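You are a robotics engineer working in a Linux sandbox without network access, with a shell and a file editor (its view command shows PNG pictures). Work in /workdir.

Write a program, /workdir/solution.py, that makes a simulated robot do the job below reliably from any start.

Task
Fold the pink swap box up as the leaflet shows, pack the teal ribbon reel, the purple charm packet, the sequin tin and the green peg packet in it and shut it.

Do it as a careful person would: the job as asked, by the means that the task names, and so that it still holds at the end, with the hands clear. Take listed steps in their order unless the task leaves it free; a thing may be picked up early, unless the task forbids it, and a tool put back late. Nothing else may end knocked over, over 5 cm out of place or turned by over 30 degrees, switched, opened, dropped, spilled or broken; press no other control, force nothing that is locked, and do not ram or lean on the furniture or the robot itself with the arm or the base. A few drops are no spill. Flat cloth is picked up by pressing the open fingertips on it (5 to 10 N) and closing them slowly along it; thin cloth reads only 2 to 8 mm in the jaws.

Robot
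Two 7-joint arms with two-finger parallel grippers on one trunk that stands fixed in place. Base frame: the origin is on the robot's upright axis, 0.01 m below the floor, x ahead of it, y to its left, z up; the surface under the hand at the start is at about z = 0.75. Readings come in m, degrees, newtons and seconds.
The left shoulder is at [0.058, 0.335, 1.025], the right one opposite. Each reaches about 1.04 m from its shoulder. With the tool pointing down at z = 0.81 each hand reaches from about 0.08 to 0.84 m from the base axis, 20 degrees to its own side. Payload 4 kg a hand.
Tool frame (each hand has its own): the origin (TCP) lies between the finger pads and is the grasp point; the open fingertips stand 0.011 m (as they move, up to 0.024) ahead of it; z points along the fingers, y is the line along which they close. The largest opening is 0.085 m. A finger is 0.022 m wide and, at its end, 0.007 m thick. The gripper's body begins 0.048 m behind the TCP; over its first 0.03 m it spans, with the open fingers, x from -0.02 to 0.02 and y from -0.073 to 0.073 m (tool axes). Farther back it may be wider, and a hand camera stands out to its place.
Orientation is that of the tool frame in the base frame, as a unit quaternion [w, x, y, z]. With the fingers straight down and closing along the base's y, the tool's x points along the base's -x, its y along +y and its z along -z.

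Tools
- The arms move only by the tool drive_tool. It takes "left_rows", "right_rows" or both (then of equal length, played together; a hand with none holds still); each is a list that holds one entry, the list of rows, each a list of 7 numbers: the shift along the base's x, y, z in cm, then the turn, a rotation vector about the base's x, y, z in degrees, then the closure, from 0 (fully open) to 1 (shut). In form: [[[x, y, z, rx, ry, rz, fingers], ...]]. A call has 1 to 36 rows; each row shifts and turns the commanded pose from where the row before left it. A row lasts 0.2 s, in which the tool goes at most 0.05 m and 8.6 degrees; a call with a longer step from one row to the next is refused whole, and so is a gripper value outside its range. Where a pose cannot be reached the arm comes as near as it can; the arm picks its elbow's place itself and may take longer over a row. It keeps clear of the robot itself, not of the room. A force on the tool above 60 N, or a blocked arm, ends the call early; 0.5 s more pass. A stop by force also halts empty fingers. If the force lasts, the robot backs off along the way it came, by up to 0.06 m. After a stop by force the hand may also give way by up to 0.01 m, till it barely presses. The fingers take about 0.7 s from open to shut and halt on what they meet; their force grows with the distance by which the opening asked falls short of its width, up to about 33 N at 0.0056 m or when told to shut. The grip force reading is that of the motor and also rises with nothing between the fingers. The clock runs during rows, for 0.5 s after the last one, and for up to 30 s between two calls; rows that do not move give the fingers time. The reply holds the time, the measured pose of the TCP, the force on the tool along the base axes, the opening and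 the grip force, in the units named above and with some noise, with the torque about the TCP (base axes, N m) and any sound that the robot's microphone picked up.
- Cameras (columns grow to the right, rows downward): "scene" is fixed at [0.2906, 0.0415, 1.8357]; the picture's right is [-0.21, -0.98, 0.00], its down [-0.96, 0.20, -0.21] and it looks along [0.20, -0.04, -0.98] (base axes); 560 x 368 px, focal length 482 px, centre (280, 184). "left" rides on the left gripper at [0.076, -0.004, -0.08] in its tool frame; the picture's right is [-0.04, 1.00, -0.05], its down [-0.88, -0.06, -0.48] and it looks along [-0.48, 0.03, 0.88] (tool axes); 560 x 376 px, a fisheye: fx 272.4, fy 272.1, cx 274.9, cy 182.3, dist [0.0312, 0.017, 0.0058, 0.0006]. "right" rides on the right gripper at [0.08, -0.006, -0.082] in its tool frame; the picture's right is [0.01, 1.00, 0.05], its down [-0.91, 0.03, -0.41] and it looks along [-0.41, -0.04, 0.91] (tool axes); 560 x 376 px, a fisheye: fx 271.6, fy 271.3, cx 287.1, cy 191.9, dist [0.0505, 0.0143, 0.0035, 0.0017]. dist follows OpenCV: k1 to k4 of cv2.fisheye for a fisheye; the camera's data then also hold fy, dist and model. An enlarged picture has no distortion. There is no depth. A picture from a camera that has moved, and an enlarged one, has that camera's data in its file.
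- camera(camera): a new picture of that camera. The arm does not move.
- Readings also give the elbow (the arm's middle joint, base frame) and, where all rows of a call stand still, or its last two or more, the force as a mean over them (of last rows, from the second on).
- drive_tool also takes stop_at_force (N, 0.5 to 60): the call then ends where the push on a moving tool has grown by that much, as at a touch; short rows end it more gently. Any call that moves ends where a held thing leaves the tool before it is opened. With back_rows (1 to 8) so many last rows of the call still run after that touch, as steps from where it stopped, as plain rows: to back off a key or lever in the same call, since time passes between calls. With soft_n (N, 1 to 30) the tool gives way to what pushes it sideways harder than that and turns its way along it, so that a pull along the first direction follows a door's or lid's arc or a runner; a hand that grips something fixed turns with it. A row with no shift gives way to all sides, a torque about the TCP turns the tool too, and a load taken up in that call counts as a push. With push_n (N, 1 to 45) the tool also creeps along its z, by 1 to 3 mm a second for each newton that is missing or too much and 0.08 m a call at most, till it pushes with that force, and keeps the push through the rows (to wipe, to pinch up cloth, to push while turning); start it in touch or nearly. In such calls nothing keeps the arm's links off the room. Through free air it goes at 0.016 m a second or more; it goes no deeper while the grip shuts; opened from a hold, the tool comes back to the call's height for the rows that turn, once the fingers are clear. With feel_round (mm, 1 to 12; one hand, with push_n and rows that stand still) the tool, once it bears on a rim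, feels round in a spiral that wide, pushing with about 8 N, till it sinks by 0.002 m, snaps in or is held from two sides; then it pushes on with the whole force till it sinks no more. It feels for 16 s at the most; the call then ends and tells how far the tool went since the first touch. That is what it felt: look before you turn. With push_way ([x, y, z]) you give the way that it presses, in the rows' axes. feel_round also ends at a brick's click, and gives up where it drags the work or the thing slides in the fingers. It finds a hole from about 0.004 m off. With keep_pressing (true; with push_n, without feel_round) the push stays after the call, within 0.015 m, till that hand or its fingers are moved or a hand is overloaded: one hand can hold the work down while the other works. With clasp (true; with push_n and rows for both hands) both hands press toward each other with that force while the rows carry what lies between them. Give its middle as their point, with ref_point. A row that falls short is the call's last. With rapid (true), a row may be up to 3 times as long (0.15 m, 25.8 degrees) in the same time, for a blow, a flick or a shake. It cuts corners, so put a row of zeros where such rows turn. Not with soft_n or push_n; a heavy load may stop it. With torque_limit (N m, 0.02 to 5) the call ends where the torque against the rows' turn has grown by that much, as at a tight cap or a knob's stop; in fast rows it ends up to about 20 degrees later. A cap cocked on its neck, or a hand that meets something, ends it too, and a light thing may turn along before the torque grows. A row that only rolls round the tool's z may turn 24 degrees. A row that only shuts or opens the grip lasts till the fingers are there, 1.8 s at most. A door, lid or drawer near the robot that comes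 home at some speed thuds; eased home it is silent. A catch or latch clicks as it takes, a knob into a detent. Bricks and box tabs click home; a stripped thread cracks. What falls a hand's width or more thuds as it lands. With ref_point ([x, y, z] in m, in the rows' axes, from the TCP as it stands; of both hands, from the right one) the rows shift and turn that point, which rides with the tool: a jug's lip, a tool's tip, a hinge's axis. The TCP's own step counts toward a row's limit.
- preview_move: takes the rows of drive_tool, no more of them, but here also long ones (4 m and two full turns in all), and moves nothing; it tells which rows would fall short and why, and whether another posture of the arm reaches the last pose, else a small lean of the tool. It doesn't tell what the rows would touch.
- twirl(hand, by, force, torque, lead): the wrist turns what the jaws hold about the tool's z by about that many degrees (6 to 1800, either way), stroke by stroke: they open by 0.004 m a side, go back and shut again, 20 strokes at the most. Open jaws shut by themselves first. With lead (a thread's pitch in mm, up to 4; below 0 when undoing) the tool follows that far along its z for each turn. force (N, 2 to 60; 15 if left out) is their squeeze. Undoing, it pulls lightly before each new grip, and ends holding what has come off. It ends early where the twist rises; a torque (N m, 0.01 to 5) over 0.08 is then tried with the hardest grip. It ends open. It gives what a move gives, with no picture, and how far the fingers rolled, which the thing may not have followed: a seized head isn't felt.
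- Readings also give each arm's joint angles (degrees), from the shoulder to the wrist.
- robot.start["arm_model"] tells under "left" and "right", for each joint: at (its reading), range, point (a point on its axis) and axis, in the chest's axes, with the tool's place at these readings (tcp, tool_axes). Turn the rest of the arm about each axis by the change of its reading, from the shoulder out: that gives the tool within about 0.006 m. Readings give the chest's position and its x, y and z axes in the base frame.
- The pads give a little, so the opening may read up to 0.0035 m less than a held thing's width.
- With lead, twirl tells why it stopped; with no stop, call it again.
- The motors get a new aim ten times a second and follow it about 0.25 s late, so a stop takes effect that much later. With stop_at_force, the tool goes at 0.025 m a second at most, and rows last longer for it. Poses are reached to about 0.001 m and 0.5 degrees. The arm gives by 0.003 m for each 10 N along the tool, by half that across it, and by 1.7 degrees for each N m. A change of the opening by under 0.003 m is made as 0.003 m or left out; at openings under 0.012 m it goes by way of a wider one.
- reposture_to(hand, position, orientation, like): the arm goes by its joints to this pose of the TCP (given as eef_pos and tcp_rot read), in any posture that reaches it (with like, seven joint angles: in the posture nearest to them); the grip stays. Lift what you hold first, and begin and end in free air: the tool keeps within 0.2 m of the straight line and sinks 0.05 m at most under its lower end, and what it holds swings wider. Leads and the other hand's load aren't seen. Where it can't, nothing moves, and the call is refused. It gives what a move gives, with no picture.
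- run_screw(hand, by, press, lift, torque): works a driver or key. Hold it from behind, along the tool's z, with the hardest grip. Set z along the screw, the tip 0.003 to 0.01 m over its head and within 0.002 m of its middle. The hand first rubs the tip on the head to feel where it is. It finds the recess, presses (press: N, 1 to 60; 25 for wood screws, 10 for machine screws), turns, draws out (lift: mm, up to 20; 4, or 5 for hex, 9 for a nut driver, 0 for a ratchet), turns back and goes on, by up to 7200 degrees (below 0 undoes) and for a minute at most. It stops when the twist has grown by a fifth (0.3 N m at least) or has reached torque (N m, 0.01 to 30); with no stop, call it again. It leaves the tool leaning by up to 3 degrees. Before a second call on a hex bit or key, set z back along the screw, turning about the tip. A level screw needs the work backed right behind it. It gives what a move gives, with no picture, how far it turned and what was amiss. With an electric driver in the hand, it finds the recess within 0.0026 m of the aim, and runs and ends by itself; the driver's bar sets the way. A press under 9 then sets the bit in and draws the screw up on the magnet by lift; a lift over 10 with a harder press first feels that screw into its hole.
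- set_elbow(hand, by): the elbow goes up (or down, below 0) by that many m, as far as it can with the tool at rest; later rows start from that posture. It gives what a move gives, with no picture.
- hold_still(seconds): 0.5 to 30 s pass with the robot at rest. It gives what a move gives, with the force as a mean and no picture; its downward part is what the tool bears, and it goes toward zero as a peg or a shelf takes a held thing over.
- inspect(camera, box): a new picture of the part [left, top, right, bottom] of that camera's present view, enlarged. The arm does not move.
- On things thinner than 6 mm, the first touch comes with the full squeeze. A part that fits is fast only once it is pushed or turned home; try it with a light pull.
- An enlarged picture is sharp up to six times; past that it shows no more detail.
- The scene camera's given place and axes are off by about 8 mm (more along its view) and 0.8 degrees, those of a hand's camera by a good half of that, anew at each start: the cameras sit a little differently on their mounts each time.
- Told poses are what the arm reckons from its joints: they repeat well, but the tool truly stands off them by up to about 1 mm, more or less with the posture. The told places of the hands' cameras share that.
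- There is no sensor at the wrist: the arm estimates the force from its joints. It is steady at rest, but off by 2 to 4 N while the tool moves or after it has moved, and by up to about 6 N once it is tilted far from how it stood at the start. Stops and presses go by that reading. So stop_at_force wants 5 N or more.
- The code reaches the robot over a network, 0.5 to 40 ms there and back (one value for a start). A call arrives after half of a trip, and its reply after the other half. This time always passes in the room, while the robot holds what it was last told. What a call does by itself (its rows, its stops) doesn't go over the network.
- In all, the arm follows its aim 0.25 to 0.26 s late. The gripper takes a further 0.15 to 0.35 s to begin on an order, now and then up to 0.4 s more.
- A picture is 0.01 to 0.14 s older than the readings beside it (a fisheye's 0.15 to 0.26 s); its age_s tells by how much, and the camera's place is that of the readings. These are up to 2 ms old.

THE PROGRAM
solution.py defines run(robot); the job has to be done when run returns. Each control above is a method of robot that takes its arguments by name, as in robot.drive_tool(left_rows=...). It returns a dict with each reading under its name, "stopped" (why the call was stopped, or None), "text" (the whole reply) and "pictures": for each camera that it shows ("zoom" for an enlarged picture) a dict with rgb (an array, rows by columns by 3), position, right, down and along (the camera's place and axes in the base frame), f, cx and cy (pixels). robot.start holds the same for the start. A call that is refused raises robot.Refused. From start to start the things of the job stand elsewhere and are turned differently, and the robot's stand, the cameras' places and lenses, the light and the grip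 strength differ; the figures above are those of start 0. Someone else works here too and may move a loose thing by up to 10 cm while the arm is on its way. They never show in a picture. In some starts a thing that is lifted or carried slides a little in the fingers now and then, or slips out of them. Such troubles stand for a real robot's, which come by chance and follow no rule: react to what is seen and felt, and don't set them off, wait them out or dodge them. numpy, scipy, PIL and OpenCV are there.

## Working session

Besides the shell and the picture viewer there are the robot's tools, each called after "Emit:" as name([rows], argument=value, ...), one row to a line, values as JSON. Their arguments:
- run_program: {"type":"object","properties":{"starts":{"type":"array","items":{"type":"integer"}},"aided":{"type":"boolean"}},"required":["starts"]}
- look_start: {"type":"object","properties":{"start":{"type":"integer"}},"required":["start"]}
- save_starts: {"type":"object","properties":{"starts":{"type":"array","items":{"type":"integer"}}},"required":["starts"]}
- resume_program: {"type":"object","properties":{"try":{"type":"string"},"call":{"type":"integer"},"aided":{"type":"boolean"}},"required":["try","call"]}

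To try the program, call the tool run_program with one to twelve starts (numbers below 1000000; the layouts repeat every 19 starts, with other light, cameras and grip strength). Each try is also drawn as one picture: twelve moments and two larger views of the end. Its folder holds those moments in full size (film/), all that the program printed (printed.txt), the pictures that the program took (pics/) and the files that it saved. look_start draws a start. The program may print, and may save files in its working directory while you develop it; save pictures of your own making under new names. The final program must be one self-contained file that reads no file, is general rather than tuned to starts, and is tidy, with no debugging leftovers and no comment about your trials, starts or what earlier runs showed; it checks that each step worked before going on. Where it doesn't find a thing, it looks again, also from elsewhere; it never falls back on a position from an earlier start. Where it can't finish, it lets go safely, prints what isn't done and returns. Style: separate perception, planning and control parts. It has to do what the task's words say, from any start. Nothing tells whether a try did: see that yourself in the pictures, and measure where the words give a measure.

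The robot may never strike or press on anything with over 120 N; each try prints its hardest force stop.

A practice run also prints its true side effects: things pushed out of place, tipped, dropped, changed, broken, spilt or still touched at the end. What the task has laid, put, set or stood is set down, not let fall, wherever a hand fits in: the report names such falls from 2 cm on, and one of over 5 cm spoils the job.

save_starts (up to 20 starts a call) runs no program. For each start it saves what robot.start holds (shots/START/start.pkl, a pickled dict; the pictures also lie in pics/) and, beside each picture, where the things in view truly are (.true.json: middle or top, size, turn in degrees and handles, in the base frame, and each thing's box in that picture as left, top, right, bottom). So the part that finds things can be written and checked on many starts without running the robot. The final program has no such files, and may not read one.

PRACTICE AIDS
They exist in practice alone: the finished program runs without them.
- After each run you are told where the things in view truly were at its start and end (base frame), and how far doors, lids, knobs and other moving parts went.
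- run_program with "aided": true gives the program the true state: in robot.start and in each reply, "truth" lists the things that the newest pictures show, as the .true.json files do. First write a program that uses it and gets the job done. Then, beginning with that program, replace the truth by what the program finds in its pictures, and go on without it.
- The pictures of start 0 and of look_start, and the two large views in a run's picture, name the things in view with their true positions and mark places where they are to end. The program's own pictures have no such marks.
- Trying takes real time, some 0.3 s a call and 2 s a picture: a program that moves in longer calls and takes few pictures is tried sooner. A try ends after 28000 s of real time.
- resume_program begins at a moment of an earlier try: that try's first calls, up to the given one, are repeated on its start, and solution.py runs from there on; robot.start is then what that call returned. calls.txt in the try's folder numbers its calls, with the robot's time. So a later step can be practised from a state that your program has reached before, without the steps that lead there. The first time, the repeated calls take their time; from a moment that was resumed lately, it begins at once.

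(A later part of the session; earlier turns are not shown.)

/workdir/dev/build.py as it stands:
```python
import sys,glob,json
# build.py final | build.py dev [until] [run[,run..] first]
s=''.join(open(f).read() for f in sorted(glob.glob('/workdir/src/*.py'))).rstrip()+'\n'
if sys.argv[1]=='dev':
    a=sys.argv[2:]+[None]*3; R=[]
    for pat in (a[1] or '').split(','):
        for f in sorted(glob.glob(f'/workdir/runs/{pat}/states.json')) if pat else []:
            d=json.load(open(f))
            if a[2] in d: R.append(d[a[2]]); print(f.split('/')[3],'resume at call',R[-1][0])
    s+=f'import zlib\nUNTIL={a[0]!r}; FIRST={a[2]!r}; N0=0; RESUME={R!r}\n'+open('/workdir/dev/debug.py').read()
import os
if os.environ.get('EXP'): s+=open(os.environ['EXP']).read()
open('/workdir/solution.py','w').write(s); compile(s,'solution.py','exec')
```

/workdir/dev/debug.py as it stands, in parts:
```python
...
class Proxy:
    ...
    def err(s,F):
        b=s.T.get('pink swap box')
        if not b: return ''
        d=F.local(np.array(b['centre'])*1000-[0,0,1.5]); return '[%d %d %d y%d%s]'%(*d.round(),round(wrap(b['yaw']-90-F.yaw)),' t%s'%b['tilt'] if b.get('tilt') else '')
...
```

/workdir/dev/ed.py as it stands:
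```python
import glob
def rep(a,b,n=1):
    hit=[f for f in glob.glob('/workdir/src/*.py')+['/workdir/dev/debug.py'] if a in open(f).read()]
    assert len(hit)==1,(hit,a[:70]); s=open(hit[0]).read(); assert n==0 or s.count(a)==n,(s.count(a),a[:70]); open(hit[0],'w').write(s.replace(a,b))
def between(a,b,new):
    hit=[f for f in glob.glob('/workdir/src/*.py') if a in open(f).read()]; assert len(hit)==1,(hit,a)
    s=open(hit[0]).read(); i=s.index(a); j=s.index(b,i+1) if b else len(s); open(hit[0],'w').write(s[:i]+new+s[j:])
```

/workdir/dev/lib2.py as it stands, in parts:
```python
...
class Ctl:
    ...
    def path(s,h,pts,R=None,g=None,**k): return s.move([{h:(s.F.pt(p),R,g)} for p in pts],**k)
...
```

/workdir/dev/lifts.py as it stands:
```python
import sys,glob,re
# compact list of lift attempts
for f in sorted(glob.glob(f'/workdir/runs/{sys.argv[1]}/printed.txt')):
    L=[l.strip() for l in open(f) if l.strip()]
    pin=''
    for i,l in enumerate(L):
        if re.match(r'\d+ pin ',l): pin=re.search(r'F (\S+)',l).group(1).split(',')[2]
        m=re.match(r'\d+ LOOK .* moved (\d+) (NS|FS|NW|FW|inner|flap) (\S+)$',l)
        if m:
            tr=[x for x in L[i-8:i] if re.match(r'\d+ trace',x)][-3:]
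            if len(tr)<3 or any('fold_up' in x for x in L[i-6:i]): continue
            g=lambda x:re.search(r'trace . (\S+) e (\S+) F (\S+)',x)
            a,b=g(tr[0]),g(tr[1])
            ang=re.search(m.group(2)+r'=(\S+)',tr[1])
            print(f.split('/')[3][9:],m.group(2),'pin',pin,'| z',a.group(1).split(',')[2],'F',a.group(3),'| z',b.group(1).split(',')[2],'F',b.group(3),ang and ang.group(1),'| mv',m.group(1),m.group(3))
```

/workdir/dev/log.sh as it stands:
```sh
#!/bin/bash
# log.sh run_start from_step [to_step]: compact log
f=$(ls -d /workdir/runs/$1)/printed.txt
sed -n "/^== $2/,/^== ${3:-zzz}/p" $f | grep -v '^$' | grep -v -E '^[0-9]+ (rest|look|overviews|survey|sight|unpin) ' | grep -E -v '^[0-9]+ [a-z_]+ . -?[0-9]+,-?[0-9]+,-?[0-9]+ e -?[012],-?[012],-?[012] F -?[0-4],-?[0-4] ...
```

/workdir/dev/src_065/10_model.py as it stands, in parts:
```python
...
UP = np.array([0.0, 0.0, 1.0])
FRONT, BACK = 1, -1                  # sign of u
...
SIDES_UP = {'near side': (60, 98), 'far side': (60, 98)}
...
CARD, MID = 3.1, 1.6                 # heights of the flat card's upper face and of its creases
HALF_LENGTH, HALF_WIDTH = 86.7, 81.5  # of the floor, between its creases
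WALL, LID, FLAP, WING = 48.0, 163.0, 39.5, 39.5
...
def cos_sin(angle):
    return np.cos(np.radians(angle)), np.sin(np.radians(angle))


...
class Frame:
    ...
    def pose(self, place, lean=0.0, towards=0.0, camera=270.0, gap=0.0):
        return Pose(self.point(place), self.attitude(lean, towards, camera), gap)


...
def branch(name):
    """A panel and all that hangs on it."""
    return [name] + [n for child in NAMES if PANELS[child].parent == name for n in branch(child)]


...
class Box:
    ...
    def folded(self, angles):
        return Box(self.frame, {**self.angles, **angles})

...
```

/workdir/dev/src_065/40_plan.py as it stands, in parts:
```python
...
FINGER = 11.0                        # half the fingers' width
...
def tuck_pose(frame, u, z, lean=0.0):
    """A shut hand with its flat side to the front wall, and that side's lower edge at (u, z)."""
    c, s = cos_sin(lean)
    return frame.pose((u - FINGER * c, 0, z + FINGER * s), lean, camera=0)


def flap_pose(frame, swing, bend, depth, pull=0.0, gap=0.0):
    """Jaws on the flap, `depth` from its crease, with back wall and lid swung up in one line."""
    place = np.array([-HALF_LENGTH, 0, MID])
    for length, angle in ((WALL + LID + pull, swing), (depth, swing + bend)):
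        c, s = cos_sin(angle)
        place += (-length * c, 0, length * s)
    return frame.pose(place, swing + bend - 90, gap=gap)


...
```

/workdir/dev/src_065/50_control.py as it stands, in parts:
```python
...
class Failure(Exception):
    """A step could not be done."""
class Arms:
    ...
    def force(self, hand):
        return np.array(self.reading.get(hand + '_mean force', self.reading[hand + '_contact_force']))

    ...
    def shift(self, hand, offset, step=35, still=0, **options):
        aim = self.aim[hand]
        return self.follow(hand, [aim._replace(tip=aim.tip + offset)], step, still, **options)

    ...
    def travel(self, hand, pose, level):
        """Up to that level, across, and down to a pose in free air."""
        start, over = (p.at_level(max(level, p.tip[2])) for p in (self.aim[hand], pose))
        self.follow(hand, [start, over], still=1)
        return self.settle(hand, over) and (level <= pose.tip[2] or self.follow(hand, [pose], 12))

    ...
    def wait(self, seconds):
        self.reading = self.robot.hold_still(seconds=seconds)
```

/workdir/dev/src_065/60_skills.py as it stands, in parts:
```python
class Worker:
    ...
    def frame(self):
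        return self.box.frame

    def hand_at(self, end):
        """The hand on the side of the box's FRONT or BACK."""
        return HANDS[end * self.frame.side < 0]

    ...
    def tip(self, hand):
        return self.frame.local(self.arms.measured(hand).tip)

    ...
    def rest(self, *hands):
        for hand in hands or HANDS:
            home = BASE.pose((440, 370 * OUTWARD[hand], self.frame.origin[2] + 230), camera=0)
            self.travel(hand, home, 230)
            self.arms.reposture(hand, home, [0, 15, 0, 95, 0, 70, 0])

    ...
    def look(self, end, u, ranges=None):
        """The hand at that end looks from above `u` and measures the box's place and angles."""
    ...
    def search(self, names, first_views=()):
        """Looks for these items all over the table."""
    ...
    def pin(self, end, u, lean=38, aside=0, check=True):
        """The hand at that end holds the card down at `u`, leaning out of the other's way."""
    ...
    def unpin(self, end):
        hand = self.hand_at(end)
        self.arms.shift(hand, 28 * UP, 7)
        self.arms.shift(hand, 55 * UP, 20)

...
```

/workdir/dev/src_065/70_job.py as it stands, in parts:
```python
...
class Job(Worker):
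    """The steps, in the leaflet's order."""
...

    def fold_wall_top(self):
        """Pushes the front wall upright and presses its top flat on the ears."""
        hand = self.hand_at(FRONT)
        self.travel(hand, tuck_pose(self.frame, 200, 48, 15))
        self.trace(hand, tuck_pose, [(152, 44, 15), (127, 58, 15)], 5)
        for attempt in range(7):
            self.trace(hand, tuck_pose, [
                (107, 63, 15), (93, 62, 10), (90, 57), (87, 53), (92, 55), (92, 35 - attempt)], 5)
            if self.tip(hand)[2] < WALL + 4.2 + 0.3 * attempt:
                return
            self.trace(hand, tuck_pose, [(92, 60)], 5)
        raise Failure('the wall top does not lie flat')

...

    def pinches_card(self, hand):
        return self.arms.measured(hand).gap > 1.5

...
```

```bash
cd /workdir && for s in 0 3 4 7 8 12 16 18; do echo "-- $s"; sed -n '/^== fold_wall_top/,/^== raise_back/p' runs/065_start$s/printed.txt | grep -E '^[0-9]+ (trace|stroke)' | sed -n '2,12p' | grep -B3 -A2 stroke_in | cut -c1-120; done
```

```text
-- 0
179 trace l 76,0,50 e -5,0,15 F -1,7,29  [0 1 0 y0] top=92 front=88 FFE=91 NFE=90 FS=89
181 trace l 74,0,50 e 3,0,10 F 11,4,21  [0 1 0 y0] front=91 FFE=93 NFE=92 NS=90
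182 stroke_in   [0 0 0 y0] 
183 trace l 54,1,34 e -3,1,2 F 0,0,3  [0 0 0 y0] top=95 inner=42 front=88 FFE=90 NFE=90
184 trace l 49,1,12 e -4,1,2 F -4,0,2  [0 0 0 y0] top=97 inner=56
-- 3
178 trace l 76,0,51 e -5,0,16 F 1,7,31  [-1 -1 1 y0] NFE=95 top=90 front=91 FS=89 FFE=94
180 trace l 76,0,51 e 5,0,11 F 11,7,23  [-1 -1 1 y0] 
181 stroke_in   [-1 -1 1 y0] NS=90
182 trace l 53,-1,38 e -4,-1,6 F -2,-1,9  [-1 -1 1 y0] NFE=90 top=99 inner=30 FFE=90
183 trace l 49,0,13 e -4,0,2 F -2,-1,2  [-1 -1 1 y0] inner=55
-- 4
178 trace l 79,-1,50 e -2,-1,15 F 3,7,34  [0 1 0 y-1] top=95 FFE=90 front=87 NFE=90 FS=90
180 trace l 75,0,51 e 4,0,11 F 13,5,26  [0 1 0 y-1] FFE=92 front=91 NFE=94
181 stroke_in   [0 1 0 y-1] 
182 trace l 55,-1,38 e -2,-1,5 F 1,-1,9  [0 1 0 y-1] inner=34 top=98 FFE=90 NFE=90
183 trace l 51,-1,13 e -2,-1,2 F -1,0,4  [0 1 0 y-1] inner=58
-- 7
218 trace l 77,0,50 e -4,0,15 F 4,8,32  [1 1 0 y0] top=88 front=91 NFE=97 FFE=98 FS=90
220 trace l 77,0,50 e 6,0,10 F 15,7,26  [1 1 0 y0] top=90 NFE=100
221 stroke_in   [0 1 0 y0] 
222 trace l 53,0,38 e -4,0,5 F 2,-1,12  [0 1 0 y0] inner=28 top=99 NFE=92 FFE=92
223 trace l 49,1,12 e -4,1,2 F 0,2,5  [1 1 0 y0] inner=54
-- 8
178 trace r 77,0,51 e -4,0,16 F -1,6,28  [0 1 0 y0] top=88 FFE=95 front=90 NFE=90 FS=89
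180 trace r 76,-1,51 e 5,-1,11 F 12,5,22  [0 1 0 y0] 
181 stroke_in   [0 1 0 y0] 
182 trace r 53,-1,39 e -4,-1,6 F -2,0,9  [0 1 0 y0] inner=27 top=98 FFE=91
183 trace r 50,0,13 e -3,0,2 F -3,0,3  [0 1 0 y0] inner=55
-- 12
165 trace l 76,-1,51 e -5,-1,16 F 0,8,32  [1 -1 1 y0] top=90 front=90 NFE=90 FS=89 FFE=92
167 trace l 75,-1,51 e 4,-1,11 F 12,8,27  [1 -1 1 y0] 
168 stroke_in   [1 -1 1 y0] NS=90
169 trace l 53,-1,37 e -4,-1,5 F 0,0,9  [1 -1 1 y0] inner=30 top=98 FFE=90
170 trace l 50,-1,12 e -3,-1,1 F -1,2,4  [1 -1 1 y0] inner=54
-- 16
178 trace l 76,0,50 e -5,0,15 F -2,8,31  [-1 1 0 y0] front=87 top=93 FFE=89 FS=89
180 trace l 72,0,50 e 1,0,10 F 6,6,21  [-1 1 0 y0] front=91 FFE=92 NFE=93
181 stroke_in   [-1 0 0 y0] 
182 trace l 54,0,36 e -3,0,3 F -2,1,6  [-1 0 0 y0] front=88 inner=43 FFE=90 NFE=90
183 trace l 50,0,13 e -3,0,2 F -2,3,3  [0 0 0 y0] top=97 inner=56
-- 18
179 trace l 78,0,50 e -3,0,15 F 2,7,31  [-2 0 0 y0] top=93 front=86 FFE=89 NFE=89 FS=90
181 trace l 74,0,50 e 3,0,10 F 11,5,22  [-2 0 0 y0] front=91 FFE=91 NFE=92
182 stroke_in   [-2 0 0 y0] 
183 trace l 54,0,36 e -3,0,4 F -1,-1,6  [-2 0 0 y0] inner=37 top=98 NFE=90
184 trace l 50,1,13 e -3,1,2 F -3,1,2  [-1 0 0 y0] inner=57
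```

```bash
cd /workdir && for s in 065_start0 065_start3 065_start4 065_start7 065_start8 065_start12 065_start16 065_start18; do echo "-- $s"; sed -n '/^== lock_inner/,/^== raise_back/p' runs/$s/printed.txt | sed -n '/stroke_in/,/LOOK/p' | sed -n '4,12p' | grep -v -E 'look|LOOK|lock_inne|,(5[0-9]|6[0-9]) e' | cut -c1-110; done; for s in 1 10 17; do echo "-- 055 $s"; sed -n '/^== lock_inner/,/LOOK/p' runs/055_start$s/printed.txt | sed -n '3,6p'| cut -c1-110; done
```

```text
-- 065_start0
185 trace l 78,1,8 e -8,1,-1 F -12,1,-5  [10 1 0 y0] top=72 inner=108 front=90
   > heard: click, click
186 trace l 78,0,3 e -8,0,6 F -8,2,9  [10 1 0 y0] top=81 inner=100
-- 065_start3
184 trace l 77,2,7 e -9,2,-2 F -11,-1,-3  [9 0 1 y0] top=72 inner=108
   > heard: click, click
185 trace l 77,1,4 e -9,1,7 F -10,2,12  [9 0 1 y0] top=81 inner=100
-- 065_start4
184 trace l 76,1,8 e -10,1,0 F -15,2,1  [8 2 0 y0] inner=109 top=71
   > heard: click, click
185 trace l 76,0,4 e -10,0,7 F -13,3,14  [8 2 0 y0] inner=99 top=82
-- 065_start7
224 trace l 74,2,9 e -12,2,1 F -14,1,1  [11 1 0 y1] inner=101 top=72 front=89 NFE=90 FFE=90
225 trace l 74,0,3 e -12,0,7 F -12,2,13  [11 1 0 y1] 
226 trace l 80,2,9 e -6,2,-4 F -7,1,-1  [12 1 0 y1] inner=108
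   > heard: click, click
227 trace l 79,1,3 e -7,1,6 F -2,5,15  [12 1 0 y1] inner=99 top=81
-- 065_start8
184 trace r 72,-1,15 e -14,-1,6 F -16,1,7  [16 0 0 y0] inner=65 top=95
185 trace r 70,-2,11 e -16,-2,14 F -15,4,20  [17 0 0 y0] 
186 trace r 73,-1,14 e -13,-1,1 F -16,-1,0  [18 1 0 y0] inner=67 top=93
187 trace r 71,-1,10 e -15,-1,13 F -16,3,21  [18 1 0 y0] 
188 trace r 81,1,7 e -9,1,-1 F -13,0,0  [18 1 0 y0] inner=103 top=71
189 trace r 81,0,4 e -9,0,7 F -10,3,12  [18 1 0 y0] 
190 trace r 86,1,11 e -5,1,-2 F -6,-2,-1  [18 1 0 y0] inner=108
   > heard: click, click
191 trace r 86,0,4 e -5,0,7 F -4,3,13  [18 1 0 y0] inner=100 top=81
-- 065_start12
171 trace l 77,0,7 e -9,0,-2 F -12,2,-4  [9 1 1 y0] inner=108 top=72
   > heard: click, click
172 trace l 77,0,4 e -9,0,7 F -8,4,15  [9 1 1 y0] inner=99 top=82
-- 065_start16
184 trace l 74,0,12 e -12,0,3 F -19,4,3  [11 1 0 y0] top=73 inner=99
185 trace l 74,-1,4 e -12,-1,7 F -17,2,10  [11 1 0 y0] top=71 inner=103
186 trace l 80,1,10 e -6,1,-2 F -11,2,-1  [11 1 0 y0] front=90 inner=108
   > heard: click, click
187 trace l 80,0,3 e -6,0,6 F -9,3,13  [11 1 0 y0] top=80 inner=100
-- 065_start18
185 trace l 71,0,15 e -15,0,6 F -20,1,8  [15 -1 0 y0] inner=64 top=96 front=89
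186 trace l 70,-1,12 e -16,-1,16 F -17,5,29  [15 -1 0 y0] 
187 trace l 74,0,15 e -12,0,2 F -17,-2,-2  [18 0 0 y1] top=94
188 trace l 73,-1,10 e -14,-1,13 F -16,3,24  [18 0 0 y1] inner=66
189 trace l 81,1,8 e -9,1,-1 F -15,1,-7  [18 0 0 y1] inner=101 top=72
190 trace l 81,0,4 e -9,0,7 F -13,1,9  [18 0 0 y1] 
191 trace l 87,1,11 e -3,1,-2 F -7,-1,-2  [18 0 0 y1] inner=109
   > heard: click, click
192 trace l 87,0,3 e -3,0,6 F -3,2,11  [18 0 0 y1] inner=100 top=80
-- 055 1
195 trace l 36,1,15 e -2,1,2 F -2,2,1  [0 -1 0 y0] top=86 inner=47
196 trace l 75,2,9 e -11,2,0 F -17,0,0  [7 -1 0 y0] top=72 inner=109 front=90
197 trace l 75,1,4 e -11,1,7 F -13,2,11  [7 -1 0 y0] top=79 inner=101
198 trace l 77,2,10 e -10,2,-3 F -13,-1,-2  [9 0 0 y0] 
-- 055 10
172 trace r 37,2,13 e -1,2,0 F -2,1,2  [0 0 0 y-1] front=87 top=87 inner=49 FFE=89
173 trace r 75,2,8 e -11,2,-1 F -18,-1,-3  [8 0 0 y-1] front=90 top=71 inner=109
174 trace r 75,1,4 e -11,1,7 F -14,3,16  [8 0 0 y-1] top=76 inner=105
175 trace r 77,3,8 e -9,3,-5 F -15,0,-4  [10 1 0 y-1] 
-- 055 17
195 trace l 35,2,14 e -3,2,1 F -3,0,2  [-1 -1 0 y0] top=87 inner=46
196 trace l 75,2,7 e -11,2,-2 F -17,1,-8  [6 0 0 y0] NFE=90 front=90 top=71 inner=109
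197 trace l 75,2,4 e -11,2,8 F -13,4,13  [7 0 0 y0] top=80 inner=100
198 trace l 76,3,9 e -10,3,-4 F -14,0,-6  [8 0 0 y1] 
```

```bash
cd /workdir && cat > /tmp/e.py <<'EOF'
import sys; sys.path.insert(0,'/workdir/dev')
from ed import *
rep('''def flap_pose(frame''','''def corner_pose(frame, lean, press):
    """The shut fingers' end face, leaning, against the upper crease of the upright front wall."""
    c, s = cos_sin(lean)
    out = MID - press
    return frame.pose((HALF_LENGTH + out * s - 5 * c, 0, MID + WALL + out * c + 5 * s), lean, camera=0)


def flap_pose(frame''')
between('    def fold_wall_top(self):','    def pinches_card','''    def square_front_wall(self):
        """Pushes the creased front wall upright from outside and rolls over onto its top."""
        hand = self.hand_at(FRONT)
        self.travel(hand, tuck_pose(self.frame, 175, 14, 30))
        self.trace(hand, tuck_pose, [
            (140, 14, 30), (128, 21, 35), (115, 27, 40), (107, 30, 40), (107, 38, 40)], 5)
        self.trace(hand, corner_pose, [(40, -1), (40, 2), (30, 7), (20, 11), (10, 14), (0, 16)], 3)

    def fold_wall_top(self):
        """Pushes the front wall upright and presses its top flat on the ears."""
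        hand = self.hand_at(FRONT)
        self.travel(hand, tuck_pose(self.frame, 200, 48, 15))
        self.trace(hand, tuck_pose, [(152, 44, 15), (127, 58, 15)], 5)
        for attempt in range(7):
            self.trace(hand, tuck_pose, [
                (107, 63, 15), (93, 62, 10), (90, 57), (87, 53), (92, 55), (92, 35 - attempt)], 5)
            if attempt:              # a top that is creased already lets the wall lean back
                self.square_front_wall()
            if self.tip(hand)[2] < WALL + 4.2 + 0.3 * attempt:
                return
            self.trace(hand, tuck_pose, [(92, 60)], 5)
        raise Failure('the wall top does not lie flat')

    def stroke_inner_wall_down(self):
        """Strokes from the wall top down the inner wall.  False if the finger stays on top."""
        hand = self.hand_at(FRONT)
        self.trace(hand, tuck_pose, [(82, 40)], 4)
        self.arms.wait(8)
        for u in (68, 62):
            self.trace(hand, tuck_pose, [(u + 8, 46), (u + 3, 42), (u, 33, -2)], 4)
            if self.tip(hand)[2] < WALL - 4:
                return self.trace(hand, tuck_pose, [(u - 3, 22, -4), (u - 9, 13, -6)], 4)
            self.trace(hand, tuck_pose, [(u + 4, 53)], 4)
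        return False

    def push_tabs_home(self):
        """Pushes the inner wall's lower edge till the tabs click.  Returns the edge's u, or None."""
        arms, hand, foot = self.arms, self.hand_at(FRONT), 66
        for reach in (97, 101, 105, 109):
            way = [(foot - 14, 8, -6), (foot - 14, 6, -6), (foot, 6, -6), (reach, 10, -6)]
            if not self.trace(hand, tuck_pose, way, 4, still=2) or self.tip(hand)[0] > reach - FINGER - 3:
                return None
            if self.tip(hand)[2] < 13:           # higher up, a push only wedges the wall on the floor
                for z in (-2, 14, -2):
                    if arms.clicks < 2 and not self.trace(hand, tuck_pose, [(reach, z, -6)], 4, still=1):
                        return None
            foot = self.tip(hand)[0] + FINGER
            if arms.clicks >= 2:
                break
        return foot

    def lock_inner_wall(self):
        arms, hand, holder = self.arms, self.hand_at(FRONT), self.hand_at(BACK)
        arms.clicks = 0
        for clicks in (2, 2, 1, 1):
            arms.shift(holder, np.clip((arms.force(holder)[2] - 32) / 1.6, -7, 0) * UP, 4)
            foot = self.stroke_inner_wall_down() and self.push_tabs_home()
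            if foot:
                self.trace(hand, tuck_pose, [(foot - 12, 7, -6), (foot - 14, 62), (foot + 12, 62)], 8)
                self.trace(hand, tuck_pose, [(foot + 12, 41)], 4, still=2)
            else:
                self.trace(hand, tuck_pose, [(60, self.tip(hand)[2] + 5)], 8)
            arms.shift(hand, 30 * UP, 8)
            self.unpin(BACK)
            self.box = self.box.folded(dict.fromkeys([*branch('front'), 'near front ear', 'far front ear'], 90))
            if self.look(FRONT, 150, {**SIDES_UP, 'front': (10, 100)})['front'] < 80:
                arms.clicks = 0
            if arms.clicks >= clicks:
                return self.rest()
            self.pin(BACK, -25, 30)
            self.square_front_wall()
        raise Failure('the inner wall is not locked')

''')
EOF
python3 /tmp/e.py
cat > dev/x3.py <<'EOF'

_tr=Job.trace
def trace(self,hand,mk,rows,step,**o):
    if rows[0]==(76,46) and FORCE and not hasattr(self,'once'):
        self.once=1; _tr(self,hand,mk,rows,step); rows=[(60,40),(60,80), (30,80),(30,50)]
    elif rows[0]==(70,46) and FORCE and not hasattr(self,'twice'):
        self.twice=1; rows=[(30,52)]
    elif rows[0][1:]==(53,) and FORCE and not hasattr(self,'done'): return True
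    elif mk is corner_pose:
        self.done=1
        for r in rows[:-1]: _tr(self,hand,mk,[r],step,**o)
        rows=rows[-1:]
    return _tr(self,hand,mk,rows,step,**o)
Job.trace=trace
_run=run
def run(robot):
    global FORCE
    FORCE=robot.start['time_s']<400; _run(robot)
EOF
EXP=dev/x3.py python3 dev/build.py dev raise_back_wall '059_start7,065_start14' fold_wall_top; dev/log.sh 065_start7 fold_wall_top lock_inner | cut -c1-120
```

```text
059_start7 resume at call 190
065_start14 resume at call 160
== fold_wall_top 214 t 457.9
217 trace l 116,1,59 e -1,1,-1 F 4,-1,0  [0 1 0 y0] top=3 front=73 FFE=87
218 trace l 77,0,50 e -4,0,15 F 4,8,32  [1 1 0 y0] top=88 front=91 NFE=97 FFE=98 FS=90
== lock_inner_wall 218 t 470.4
```

Emit:
resume_program(try="059_start7", call=190, aided=true)

```text
start 7: the program ran to its end; ended at 471 s after 22 calls; force stops 0; side effects: none; picture: runs/066_start7/film.png
truly, at the start (base frame, m): pink swap box middle [0.518, -0.134, 0.737], turned -175.0 degrees; teal ribbon reel middle [0.554, -0.576, 0.745], turned -37.0 degrees; pink swap box inside top [0.519, -0.136, 0.738], turned -175.0 degrees; purple charm packet middle [0.684, 0.081, 0.744], turned -19.0 degrees; sequin tin middle [0.46, -0.522, 0.745], turned 178.0 degrees; green peg packet middle [0.573, 0.115, 0.745], turned 162.0 degrees; pink swap box inner wall middle [0.504, 0.031, 0.737], turned to 0.0 degrees (shut 90.0, open 0.0); pink swap box wall top middle [0.506, 0.004, 0.737], turned to -0.0 degrees (shut 90.0, open 0.0); pink swap box front wall middle [0.509, -0.024, 0.737], turned to -0.0 degrees (shut 90.0, open 0.0); pink swap box right front ear middle [0.403, -0.031, 0.737], turned to -0.0 degrees (shut 90.0, open 0.0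); pink swap box left front ear middle [0.614, -0.013, 0.737], turned to -0.0 degrees (shut 90.0, open 0.0); pink swap box lid flap middle [0.546, -0.45, 0.737], turned to 0.0 degrees (shut 90.0, open 0.0); pink swap box right side middle [0.413, -0.143, 0.737], turned to 0.0 degrees (shut 90.0, open 0.0); pink swap box right lid wing middle [0.442, -0.361, 0.737], turned to 0.0 degrees (shut 90.0, open 0.0); pink swap box lid middle [0.537, -0.349, 0.737], turned to 0.0 degrees (shut 90.0, open 0.0); pink swap box left side middle [0.624, -0.125, 0.737], turned to 0.0 degrees (shut 90.0, open 0.0)
truly, at the end (base frame, m): pink swap box middle [0.522, 0.036, 0.737], turned -176.0 degrees; teal ribbon reel middle [0.554, -0.576, 0.745], turned -37.0 degrees; pink swap box inside top [0.522, 0.035, 0.738], turned -176.0 degrees; purple charm packet middle [0.696, 0.376, 0.744], turned 0.0 degrees; sequin tin middle [0.384, -0.6, 0.745], turned -154.0 degrees; green peg packet middle [0.576, 0.4, 0.745], turned -180.0 degrees; pink swap box lid flap middle [0.543, -0.28, 0.737], turned to 0.0 degrees (shut 90.0, open 0.0); pink swap box right lid wing middle [0.441, -0.189, 0.737], turned to 0.0 degrees (shut 90.0, open 0.0); pink swap box lid middle [0.536, -0.179, 0.737], turned to -0.0 degrees (shut 90.0, open 0.0); pink swap box wall top middle [0.516, 0.12, 0.785], turned to 87.9 degrees (shut 90.0, open 0.0); pink swap box right front ear middle [0.465, 0.116, 0.76], turned to 89.6 degrees (shut 90.0, open 0.0); pink swap box front wall middle [0.516, 0.123, 0.761], turned to 89.4 degrees (shut 90.0, open 0.0); pink swap box inner wall middle [0.517, 0.116, 0.761], turned to 91.2 degrees (shut 90.0, open 0.0); pink swap box left front ear middle [0.569, 0.123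, 0.761], turned to 89.6 degrees (shut 90.0, open 0.0); pink swap box left lid wing middle [0.632, -0.176, 0.737], turned to 0.0 degrees (shut 90.0, open 0.0); pink swap box right back ear middle [0.474, -0.052, 0.76], turned to 85.7 degrees (shut 90.0, open 0.0)
truly, parts that move: pink swap box inner wall turns from 90 (shut) to 0 (open) degrees: 0 at the start, 0 to 107.1 on the way, 91.2 at the end; pink swap box wall top turns from 90 (shut) to 0 (open) degrees: -0 at the start, -0 to 96.6 on the way, 87.9 at the end; pink swap box front wall turns from 90 (shut) to 0 (open) degrees: -0 at the start, -0 to 90.6 on the way, 89.4 at the end; pink swap box right front ear turns from 90 (shut) to 0 (open) degrees: -0 at the start, -0 to 90.6 on the way, 89.6 at the end; pink swap box left front ear turns from 90 (shut) to 0 (open) degrees: -0 at the start, -0 to 90.1 on the way, 89.6 at the end; pink swap box lid flap turns from 90 (shut) to 0 (open) degrees: 0 at the start, 0 to 0 on the way, 0 at the end; pink swap box right side turns from 90 (shut) to 0 (open) degrees: 0 at the start, 0 to 91.9 on the way, 91.5 at the end; pink swap box right lid wing turns from 90 (shut) to 0 (open) degrees: 0 at the start, 0 to 0 on the way, 0 at the end
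```

Emit:
resume_program(try="065_start14", call=160, aided=true)

```text
start 14: the program ran to its end; ended at 479 s after 50 calls; force stops 0; side effects: none; picture: runs/067_start14/film.png
truly, at the start (base frame, m): pink swap box middle [0.52, 0.113, 0.744], turned 162.0 degrees; teal ribbon reel middle [0.549, 0.36, 0.752], turned -75.0 degrees; pink swap box inside top [0.52, 0.112, 0.745], turned 162.0 degrees; purple charm packet middle [0.814, -0.235, 0.751], turned -134.0 degrees; sequin tin middle [0.637, 0.348, 0.752], turned 94.0 degrees; green peg packet middle [0.635, -0.285, 0.752], turned 116.0 degrees; pink swap box lid flap middle [0.422, -0.188, 0.744], turned to 0.0 degrees (shut 90.0, open 0.0); pink swap box lid middle [0.453, -0.093, 0.744], turned to 0.0 degrees (shut 90.0, open 0.0); pink swap box right front ear middle [0.455, 0.253, 0.744], turned to -0.0 degrees (shut 90.0, open 0.0); pink swap box right lid wing middle [0.362, -0.066, 0.744], turned to 0.0 degrees (shut 90.0, open 0.0); pink swap box left lid wing middle [0.543, -0.125, 0.744], turned to 0.0 degrees (shut 90.0, open 0.0); pink swap box wall top middle [0.563, 0.244, 0.744], turned to -0.0 degrees (shut 90.0, open 0.0); pink swap box inner wall middle [0.572, 0.27, 0.744], turned to 0.0 degrees (shut 90.0, open 0.0); pink swap box front wall middle [0.555, 0.218, 0.744], turned to -0.0 degrees (shut 90.0, open 0.0); pink swap box right side middle [0.42, 0.146, 0.744], turned to 0.0 degrees (shut 90.0, open 0.0); pink swap box back wall middle [0.486, 0.008, 0.744], turned to -0.0 degrees (shut 90.0, open 0.0)
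truly, at the end (base frame, m): pink swap box middle [0.434, 0.031, 0.744], turned -177.0 degrees; teal ribbon reel middle [0.549, 0.36, 0.752], turned -75.0 degrees; pink swap box inside top [0.435, 0.03, 0.745], turned -177.0 degrees; purple charm packet middle [0.814, -0.235, 0.751], turned -134.0 degrees; sequin tin middle [0.637, 0.348, 0.752], turned 94.0 degrees; green peg packet middle [0.496, -0.449, 0.752], turned 180.0 degrees; pink swap box lid flap middle [0.45, -0.286, 0.744], turned to 0.0 degrees (shut 90.0, open 0.0); pink swap box lid middle [0.445, -0.185, 0.744], turned to -0.0 degrees (shut 90.0, open 0.0); pink swap box right lid wing middle [0.349, -0.192, 0.744], turned to 0.0 degrees (shut 90.0, open 0.0); pink swap box wall top middle [0.43, 0.115, 0.792], turned to 89.3 degrees (shut 90.0, open 0.0); pink swap box left lid wing middle [0.54, -0.183, 0.744], turned to 0.0 degrees (shut 90.0, open 0.0); pink swap box front wall middle [0.43, 0.118, 0.768], turned to 89.4 degrees (shut 90.0, open 0.0); pink swap box left front ear middle [0.483, 0.117, 0.768], turned to 89.6 degrees (shut 90.0, open 0.0); pink swap box inner wall middle [0.431, 0.111, 0.768], turned to 89.8 degrees (shut 90.0, open 0.0); pink swap box right front ear middle [0.378, 0.112, 0.768], turned to 89.6 degrees (shut 90.0, open 0.0); pink swap box back wall middle [0.44, -0.079, 0.744], turned to -0.0 degrees (shut 90.0, open 0.0)
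truly, parts that move: pink swap box lid flap turns from 90 (shut) to 0 (open) degrees: 0 at the start, 0 to 0 on the way, 0 at the end; pink swap box lid turns from 90 (shut) to 0 (open) degrees: 0 at the start, 0 to 0 on the way, -0 at the end; pink swap box right front ear turns from 90 (shut) to 0 (open) degrees: -0 at the start, -57.2 to 162.9 on the way, 89.6 at the end; pink swap box right lid wing turns from 90 (shut) to 0 (open) degrees: 0 at the start, 0 to 0 on the way, 0 at the end; pink swap box left lid wing turns from 90 (shut) to 0 (open) degrees: 0 at the start, 0 to 0 on the way, 0 at the end; pink swap box wall top turns from 90 (shut) to 0 (open) degrees: -0 at the start, -0 to 98.3 on the way, 89.3 at the end; pink swap box inner wall turns from 90 (shut) to 0 (open) degrees: 0 at the start, 0 to 109 on the way, 89.8 at the end; pink swap box front wall turns from 90 (shut) to 0 (open) degrees: -0 at the start, -0.1 to 90.8 on the way, 89.4 at the end
```

```bash
cd /workdir && dev/log.sh 066_start7 fold_wall_top | cut -c1-125 | head -50; dev/log.sh 067_start14 fold_wall_top | cut -c1-125 | head -50
```

```text
== fold_wall_top 190 t 417.5
191 fold_wall l 189,0,70 e 0,0,0 F 0,0,3  [-1 -1 0 y-1] FBE=85 NBE=86 FS=85 NS=92 inner=27 NFE=88 FFE=82 front=37
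193 trace l 115,1,60 e -1,1,-1 F 3,0,0  [-1 -1 0 y-1] FFE=86 front=70 top=2
194 trace l 75,-1,50 e -6,-1,15 F 1,5,28  [-1 -1 0 y-1] FS=89 NFE=90 FFE=89 front=87 top=91
== lock_inner_wall 194 t 429.5
195 lock_inne r -27,-4,4 e -2,-6,22 F -7,5,31  [-1 -1 0 y-1] 
196 trace l 72,-1,50 e 1,-1,10 F 9,2,20  [-1 -1 0 y-1] front=91
197 stroke_in   [-1 -1 0 y-1] 
198 trace l 53,0,36 e -4,0,3 F 2,-2,6  [-1 -1 0 y-1] inner=48 front=87 top=86
199 trace l 46,0,14 e -2,0,2 F 0,1,5  [0 -1 0 y-1] inner=52 top=97
200 trace l 76,2,9 e -10,2,0 F -11,1,0  [8 0 0 y0] inner=107 front=90 top=73
   > heard: click, click
201 trace l 76,1,3 e -10,1,7 F -9,3,14  [8 0 0 y0] inner=100 top=81
202 trace l 88,0,62 e -1,0,0 F 2,0,0  [8 0 0 y0] inner=98
203 trace l 87,1,50 e -1,1,9 F 3,7,21  [8 0 0 y0] inner=91 top=88
208 LOOK fit 0.65 [0 1 0 y0] moved 5 NS 91/92 FS 90/90 front 84/89
END FBE=85 NBE=86 back=-0 FS=90 NS=92 inner=91 NFE=90 FFE=90 front=89 top=88 flap=0 NW=0 lid=-0 FW=0
== fold_wall_top 160 t 371.1
161 fold_wall l 189,1,70 e 0,1,0 F 0,2,1  [0 0 0 y0] NBE=85 FBE=86 NS=90 FS=86 inner=14 NFE=87 FFE=82 front=44
163 trace l 116,1,61 e 0,1,0 F 3,0,0  [0 0 0 y0] NFE=89 FFE=87 front=72
164 trace l 76,1,50 e -5,1,15 F 0,6,32  [0 0 0 y0] FS=89 FFE=93 front=90 top=91
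== lock_inner_wall 164 t 383.1
165 lock_inne r -26,0,4 e -2,-6,17 F -10,1,32  [0 0 0 y0] 
166 trace l 75,1,50 e 4,1,10 F 11,5,24  [0 0 0 y0] NFE=95
167 stroke_in   [0 0 0 y0] 
168 trace l 54,0,37 e -3,0,4 F -1,1,8  [0 0 0 y0] inner=32 NFE=90 FFE=90 top=98
169 trace l 19,1,49 e 0,1,-1 F 0,0,2  [1 0 0 y0] inner=14 NFE=87 FFE=87 front=52 top=55
176 LOOK fit 0.56 [-1 1 0 y0] moved 3 NS 89/90 FS 92/90 front 53/52
180 pin r -24,0,4 e 1,0,16 F -6,7,33  [-1 1 0 y0] 
181 pin r -24,0,4 e 4,-4,16 F -1,2,31  [-1 1 0 y0] 
183 LOOK fit 0.41 [-1 1 0 y0] moved 0 
186 trace l 98,1,45 e -1,1,0 F 3,0,0  [-1 1 0 y0] NFE=89 FFE=89 front=83
187 trace l 85,1,55 e 0,1,0 F 4,1,0  [-1 1 0 y0] front=86
188 trace l 83,1,55 e 0,1,2 F 5,1,6  [-1 1 0 y0] front=88
189 trace l 80,1,54 e 0,1,6 F 7,3,15  [-1 1 0 y0] front=90 top=63
190 trace l 79,1,52 e 0,1,10 F 8,4,25  [-1 1 0 y0] top=74
191 trace l 79,1,51 e -1,1,13 F 5,7,30  [-1 1 0 y0] top=84
192 trace l 79,1,50 e -3,1,15 F 2,6,33  [-1 1 0 y0] top=93
193 lock_inne r -24,-1,4 e 4,-5,17 F 0,1,32  [-1 1 0 y0] 
194 trace l 77,0,50 e 6,0,10 F 15,4,26  [-1 1 0 y0] NFE=94 FFE=94
195 stroke_in   [-1 1 0 y0] 
196 trace l 54,0,37 e -3,0,4 F 0,0,10  [-1 1 0 y0] inner=34 NFE=90 FFE=90 top=98
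197 trace l 46,1,13 e -3,1,1 F -1,1,4  [-1 1 0 y0] inner=51
198 trace l 74,2,8 e -12,2,0 F -21,-1,0  [6 0 0 y0] inner=109 top=71
   > heard: click, click
199 trace l 74,1,3 e -12,1,6 F -15,3,14  [6 0 0 y0] inner=100 top=81
200 trace l 87,1,61 e 1,1,-1 F -1,-1,1  [6 0 0 y0] inner=98
201 trace l 85,0,50 e -1,0,9 F 1,4,24  [6 0 0 y0] inner=90 top=89
206 LOOK fit 0.65 [0 1 0 y0] moved 3 NS 90/90 FS 91/90 front 87/89
END NBE=85 FBE=86 back=-0 NS=90 FS=90 inner=90 NFE=90 FFE=90 front=89 top=89 flap=0 lid=-0 NW=0 FW=0
```

```bash
cd /workdir && python3 - <<'EOF'
import sys; sys.path.insert(0,'/workdir/dev')
from ed import *
rep("'front': (10, 100)})['front'] < 80:","'front': (10, 100)})['front'] < 74:")
EOF
cat > dev/stats.py <<'EOF'
import sys,glob,re,collections,numpy as np
rows=collections.defaultdict(list); ang=collections.defaultdict(list); fit=collections.defaultdict(list); err=collections.defaultdict(list); fmax=collections.defaultdict(list)
ds=sorted(d for p in sys.argv[1:] for d in glob.glob('/workdir/runs/'+p))
print([d.split('start')[1] for d in ds])
for d in ds:
    step=None; n0=0
    for l in open(d+'/printed.txt'):
        if l.startswith('FAIL'): break
        if l.startswith('=='):
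            n=int(l.split()[2])
            if step: rows[step].append(n-n0)
            step,n0=l.split()[1],n
        elif 'LOOK' in l:
            fit[step].append(float(l.split()[3])); m=re.search(r'\[(-?\d+) (-?\d+) (-?\d+) y(-?\d+)',l)
            if m: err[step].append(np.hypot(int(m[1]),int(m[2])))
            for k,a,b in re.findall(r'(\w+) (-?\d+)/(-?\d+)',l): ang[step,k].append((int(a),int(b)))
        else:
            for f in re.findall(r' F (-?\d+),(-?\d+),(-?\d+)',l): fmax[step].append(np.linalg.norm(np.array(f,float)))
for s in fmax:
    print(s[:14],*rows[s],'| F%.0f'%max(fmax[s]),'fit%.2f err%.0f'%(min(fit[s]),max(err[s])) if fit[s] else '',' '.join('%s %d..%d d%d'%(k,min(a for a,b in v),max(a for a,b in v),max((a-b for a,b in v),key=abs)) for (st,k),v in ang.items() if st==s))
EOF
python3 dev/stats.py '065_*'; python3 dev/lifts.py '065_*' | cut -c1-200 | tail -12
```

```text
['0', '12', '13', '14', '16', '18', '3', '4', '7', '8']
survey 21 21 21 21 21 21 21 21 21 21 | F9  
make_room 30 15 15 15 29 30 29 29 62 29 | F7  
raise_near_sid 25 25 32 25 25 25 25 25 32 25 | F43 fit0.72 err2 NS 1..94 d-10 NFE -37..-26 d2 NBE -42..0 d34
slide_to_work_ 12 12 12 12 12 12 12 12 12 12 | F4 fit0.65 err2 
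raise_far_side 21 21 21 21 21 21 21 21 21 21 | F38 fit0.44 err2 FS 19..94 d-2 FFE -38..-23 d-2 FBE -37..-21 d2
fold_ears 39 39 39 39 39 39 39 39 39 39 | F42 fit0.59 err2 NS 84..88 d1 FS 84..88 d2 NFE 85..89 d2 FFE 80..83 d1 NBE 85..88 d-1 FBE 84..88 d2
raise_front_wa 27 28 27 27 27 27 27 27 27 27 | F36 fit0.37 err4 inner 5..25 d-5 front 37..48 d12
fold_wall_top 4 4 4 4 4 4 4 4 4 4 | F35  
lock_inner_wal 18 18 20 25 19 19 20 24 | F36 fit0.40 err3 NS 89..92 d2 FS 90..94 d2 front 52..100 d11
raise_back_wal 31 31 31 31 32 31 31 31 | F36 fit0.43 err4 flap 16..21 d-3
fold_flap 17 17 17 17 17 17 17 17 | F31 fit0.36 err4 flap 21..60 d-3
fold_wings 34 34 42 35 34 34 39 34 | F33 fit0.23 err5 NW 3..99 d6 FW 17..98 d8
pack 110 126 93 91 122 98 99 120 | F7 fit0.34 err7 
stand_lid_up 25 25 25 25 25 25 25 25 | F34 fit0.43 err6 back 2..40 d-4 lid -1..6 d6 flap 56..64 d6
shut_lid | F19 fit0.37 err5 lid 74..89 d-5 flap 44..64 d-26
7 FS pin 24 | z 1 F 3,-16,2 | z 36 F 7,-17,10 47 | mv 14 20/20
7 inner pin 23 | z 1 F 23,1,7 | z 30 F 24,1,9 24 | mv 8 11/7
7 flap pin 21 | z 1 F -17,0,6 | z 29 F -20,4,16 44 | mv 7 16/19
7 NW pin 21 | z 1 F 2,19,5 | z 26 F 0,19,6 39 | mv 6 19/14
7 FW pin 21 | z 1 F 0,-15,1 | z 28 F -2,-18,9 41 | mv 14 21/17
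7 FW pin 21 | z 1 F 0,-15,1 | z 28 F -2,-18,9 41 | mv 14 20/17
8 NS pin 33 | z -1 F 0,21,1 | z 40 F -3,15,12 58 | mv 7 21/26
8 FS pin 31 | z 1 F -1,-20,1 | z 38 F 2,-18,11 50 | mv 12 21/21
8 inner pin 23 | z 1 F 18,0,6 | z 31 F 22,3,13 26 | mv 8 12/9
8 flap pin 20 | z 1 F -20,2,4 | z 30 F -22,5,17 47 | mv 4 21/20
8 NW pin 23 | z -1 F 0,18,0 | z 29 F -2,21,14 49 | mv 9 25/21
8 FW pin 23 | z 1 F -1,-15,3 | z 27 F -3,-19,8 41 | mv 14 21/16
```

```bash
cd /workdir && for s in 0 7 12; do grep -v '^$' runs/065_start$s/printed.txt | grep -B2 -A9 'left the tool' | grep -v -E ' (rest|look) ' | cut -c1-150; echo; done
```

```text
293 pick l 320,-188,8 e 0,0,0 F -1,-2,-1 g71.3/0  [2 1 0 y0] 
294 squeeze l 320,-188,8 e 0,0,0 F -1,-2,0 g47.6/32  [2 1 0 y0] 
   > stopped in row 2 (left hand): the held thing left the tool; the commanded pose is now the measured one
295 carry l 319,-188,20 e 0,0,-46 F 1,1,-1 g46.1/0 STOP [2 1 0 y0] 
296 release l 320,-188,20 e 0,0,0 F 1,1,-1 g53.9/0  [2 1 0 y0] 
297 release l 320,-187,75 e 0,0,0 F 0,0,-2 g53.9/0  [2 1 0 y0] 
298 sight l 319,-188,70 e 0,0,0 F 0,0,-3 g85.3/0  [2 1 0 y0] 
299 sight l 320,-188,61 e 0,0,1 F 0,-1,-3 g85.3/0  [2 1 0 y0] 
300 ITEM teal ribbon reel [596. 381.] q0.92 33x32 yaw 90 ([0.596, 0.382, 0.759], [0.048, 0.048, 0.018], 146.0, 0)

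44 squeeze l 199,-185,8 e 0,0,0 F 2,-1,3 g39.2/18  [1 0 0 y0] 
45 carry l 199,-185,40 e 0,0,0 F 1,0,0 g39.2/18  [1 0 0 y0] 
   > stopped in row 4 (left hand): the held thing left the tool; the commanded pose is now the measured one
46 carry l 303,-199,40 e -189,25,0 F 0,1,0 g35.3/0 STOP [1 0 0 y0] 
47 release l 303,-199,40 e 0,0,0 F 0,1,0 g43.2/0  [1 0 0 y0] 
48 release l 303,-199,95 e 0,0,0 F 0,-1,0 g43.2/0  [1 0 0 y0] 
51 sight l 304,-199,70 e 0,0,0 F 1,1,1 g84.8/0  [1 0 0 y0] 
52 sight l 304,-198,60 e 0,1,0 F 1,0,3 g84.8/0  [1 0 0 y0] 
53 ITEM purple charm packet [686.  97.] q0.83 60x40 yaw 163 ([0.685, 0.097, 0.744], [0.059, 0.04, 0.018], 163.0, 0)
54 sight l 216,-187,70 e 1,1,0 F 1,-1,0 g84.8/0  [1 0 0 y0] 

302 squeeze r -369,-260,8 e 0,-1,0 F 0,-1,0 g49.0/17  [6 -1 1 y0] 
303 carry r -369,-259,66 e 0,0,0 F 0,-1,-1 g49.0/18  [6 -1 1 y0] 
   > stopped in row 4 (right hand): the held thing left the tool; the commanded pose is now the measured one
304 carry r -292,-192,66 e -258,-233,0 F 0,-2,0 g45.6/0 STOP [6 -1 1 y0] 
305 release r -292,-192,66 e 0,0,0 F 0,-1,0 g53.7/0  [6 -1 1 y0] 
306 release r -292,-192,120 e 0,0,0 F 0,-1,0 g53.7/0  [6 -1 1 y0] 
307 sight r -292,-191,70 e 0,0,0 F 0,-2,-1 g85.3/0  [6 -1 1 y0] 
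308 sight r -292,-192,60 e 0,0,0 F 0,-1,1 g85.3/0  [6 -1 1 y0] 
309 ITEM sequin tin [ 709. -279.] q0.82 38x38 yaw 90 ([0.709, -0.278, 0.741], [0.05, 0.05, 0.018], 30.0, 0)
```

```bash
cd /workdir && for s in 0 3 4 7 8 12 16 18; do grep LOOK runs/065_start$s/printed.txt | tail -2 | cut -c9- | tr '\n' '|'; echo; done; for s in 7 13; do dev/log.sh 065_start$s raise_near_side slide | grep -v ' pin ' | cut -c1-120 | head -8; done; dev/log.sh 065_start16 fold_wings pack | cut -c1-120; grep -H 'LOOK fit 0.[0-3]' runs/065_*/printed.txt | cut -c14-120 | sed 's/.printed.txt//'
```

```text
 fit 0.43 [2 1 0 y0] moved 3 lid 75/75 flap 49/44| fit 0.77 [3 1 0 y0] moved 3 lid 89/94 flap 62/85|
 fit 0.46 [0 -2 1 y0] moved 6 lid 75/74 flap 47/45| fit 0.75 [2 1 1 y0] moved 2 lid 88/93 flap 60/86|
 fit 0.41 [2 0 0 y0] moved 2 lid 75/74 flap 45/43| fit 0.76 [1 1 0 y-1] moved 1 lid 89/93 flap 64/85|
 fit 0.47 [0 -5 0 y0] moved 8 lid 76/75 flap 46/44| fit 0.80 [2 1 0 y0] moved 1 lid 88/92 flap 62/86|
 fit 0.49 [1 1 0 y-1] moved 2 lid 75/75 flap 50/47| fit 0.79 [2 1 0 y1] moved 2 lid 89/93 flap 62/85|
 fit 0.41 [2 -1 1 y0] moved 2 lid 74/74 flap 49/43| fit 0.80 [5 0 1 y0] moved 2 lid 89/93 flap 62/85|
 fit 0.48 [1 0 0 y0] moved 3 lid 74/73 flap 44/44| fit 0.77 [1 1 0 y0] moved 2 lid 88/92 flap 62/86|
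 fit 0.37 [1 0 0 y0] moved 2 lid 75/75 flap 50/44| fit 0.78 [0 0 0 y0] moved 2 lid 88/92 flap 61/86|
== raise_near_side 83 t 150.1
90 LOOK fit 0.76 [1 1 0 y0] moved 2 
93 trace r 0,146,-2 e 0,25,-4 F 5,33,1  [1 1 0 y0] 
97 LOOK fit 0.78 [2 -1 0 y0] moved 2 NS 1/1
100 trace r -2,134,1 e -2,14,-1 F 1,20,7  [3 -7 0 y1] 
101 trace r -2,110,34 e -2,15,1 F -2,22,12  [5 -18 0 y2] NS=43
102 trace r -1,148,31 e -1,0,0 F 2,-1,0  [5 -16 0 y2] NS=17
104 LOOK fit 0.81 [1 1 0 y0] moved 17 NS 19/17
== raise_near_side 36 t 81.7
43 LOOK fit 0.75 [0 -1 0 y0] moved 1 
46 trace l 1,134,1 e 1,12,-2 F -1,15,2  [3 -6 0 y-1] 
47 trace l 0,96,35 e 0,1,1 F 1,-2,-1  [4 -15 0 y-3] NS=4
50 LOOK fit 0.79 [-1 -1 0 y0] moved 14 NS 1/4
53 trace l 1,135,1 e 1,16,-1 F 0,18,3  [0 -5 0 y0] 
54 trace l 2,103,33 e 2,6,0 F 1,7,4  [2 -15 0 y-1] NS=61
55 trace l 0,148,31 e 0,0,0 F -1,1,0  [2 -14 0 y-1] NS=28
== fold_wings 246 t 549.4
249 trace r -198,131,-2 e 0,24,-4 F 6,32,-3  [0 1 5 y0 t4] 
253 LOOK fit 0.41 [3 3 5 y1 t4] moved 5 NW 3/1
256 trace r -200,121,1 e -2,16,-1 F -1,21,4  [4 0 5 y2 t4] 
257 trace r -201,105,25 e -3,17,0 F -3,23,9  [5 -4 5 y3 t4] NW=37
258 trace r -198,135,26 e 0,-1,0 F -1,-1,0  [5 -3 5 y3 t4] NW=15
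260 LOOK fit 0.46 [3 2 5 y0 t4] moved 5 NW 20/15
263 trace r -236,62,11 e -1,0,1 F -2,3,3  [3 3 5 y0 t4] NW=164
264 fold_up   [3 3 5 y0 t4] 
265 trace r -236,105,23 e -1,-1,0 F -1,-1,-2  [3 3 5 y0 t4] NW=98
267 LOOK fit 0.43 [3 2 5 y0 t4] moved 1 NW 98/98
271 trace r -200,-118,1 e -2,-11,5 F -3,-14,1  [3 9 6 y0 t4] 
272 trace r -201,-100,27 e -3,-16,10 F -5,-21,8  [3 16 6 y-1 t4] FW=40
273 trace r -198,-134,26 e 0,1,-1 F 0,0,0  [3 16 6 y-1 t4] FW=16
275 LOOK fit 0.33 [3 2 6 y1 t4] moved 14 FW 24/16
278 trace r -236,-63,12 e -1,-1,2 F -3,-3,3  [3 2 6 y1 t4] FW=162
279 fold_up   [3 2 6 y1 t4] FW=164
280 trace r -234,-104,22 e 1,2,-1 F 0,0,-1  [3 2 6 y1 t4] FW=98
282 LOOK fit 0.46 [4 2 6 y0 t4] moved 1 FW 96/98
== pack 288 t 663.9
t12:153 LOOK fit 0.38 [-1 0 1 y0] moved 3 inner 15/11
t12:252 LOOK fit 0.31 [3 2 6 y0 t3] moved 13 FW 21/16
t12:267 LOOK fit 0.34 [0 -2 1 y0] moved 6 
t12:271 LOOK fit 0.35 [6 -1 1 y0] moved 6 
t12:293 LOOK fit 0.36 [6 -1 1 y0] moved 0 
t12:313 LOOK fit 0.35 [6 -1 1 y0] moved 0 
t12:349 LOOK fit 0.39 [6 -1 1 y0] moved 0 
t12:371 LOOK fit 0.38 [6 0 1 y0] moved 0 
t16:275 LOOK fit 0.33 [3 2 6 y1 t4] moved 14 FW 24/16
t18:274 LOOK fit 0.32 [2 2 7 y0 t5] moved 14 FW 21/16
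t18:414 LOOK fit 0.37 [1 0 0 y0] moved 2 lid 75/75 flap 50/44
t3:167 LOOK fit 0.37 [-3 -1 1 y0] moved 6 inner 12/7
t7:307 LOOK fit 0.23 [4 3 5 y0 t3] moved 14 FW 21/17
t7:310 LOOK fit 0.27 [4 3 5 y1 t3] moved 14 FW 20/17
t8:244 LOOK fit 0.37 [1 1 7 y0 t4] moved 5 flap 23/24
t8:250 LOOK fit 0.36 [2 2 7 y0 t4] moved 1 flap 60/59
t8:271 LOOK fit 0.32 [3 3 8 y0 t5] moved 14 FW 21/16
t8:319 LOOK fit 0.39 [2 1 0 y1] moved 2 
t8:340 LOOK fit 0.39 [2 1 0 y1] moved 0 
t8:362 LOOK fit 0.39 [2 1 0 y1] moved 0 
```

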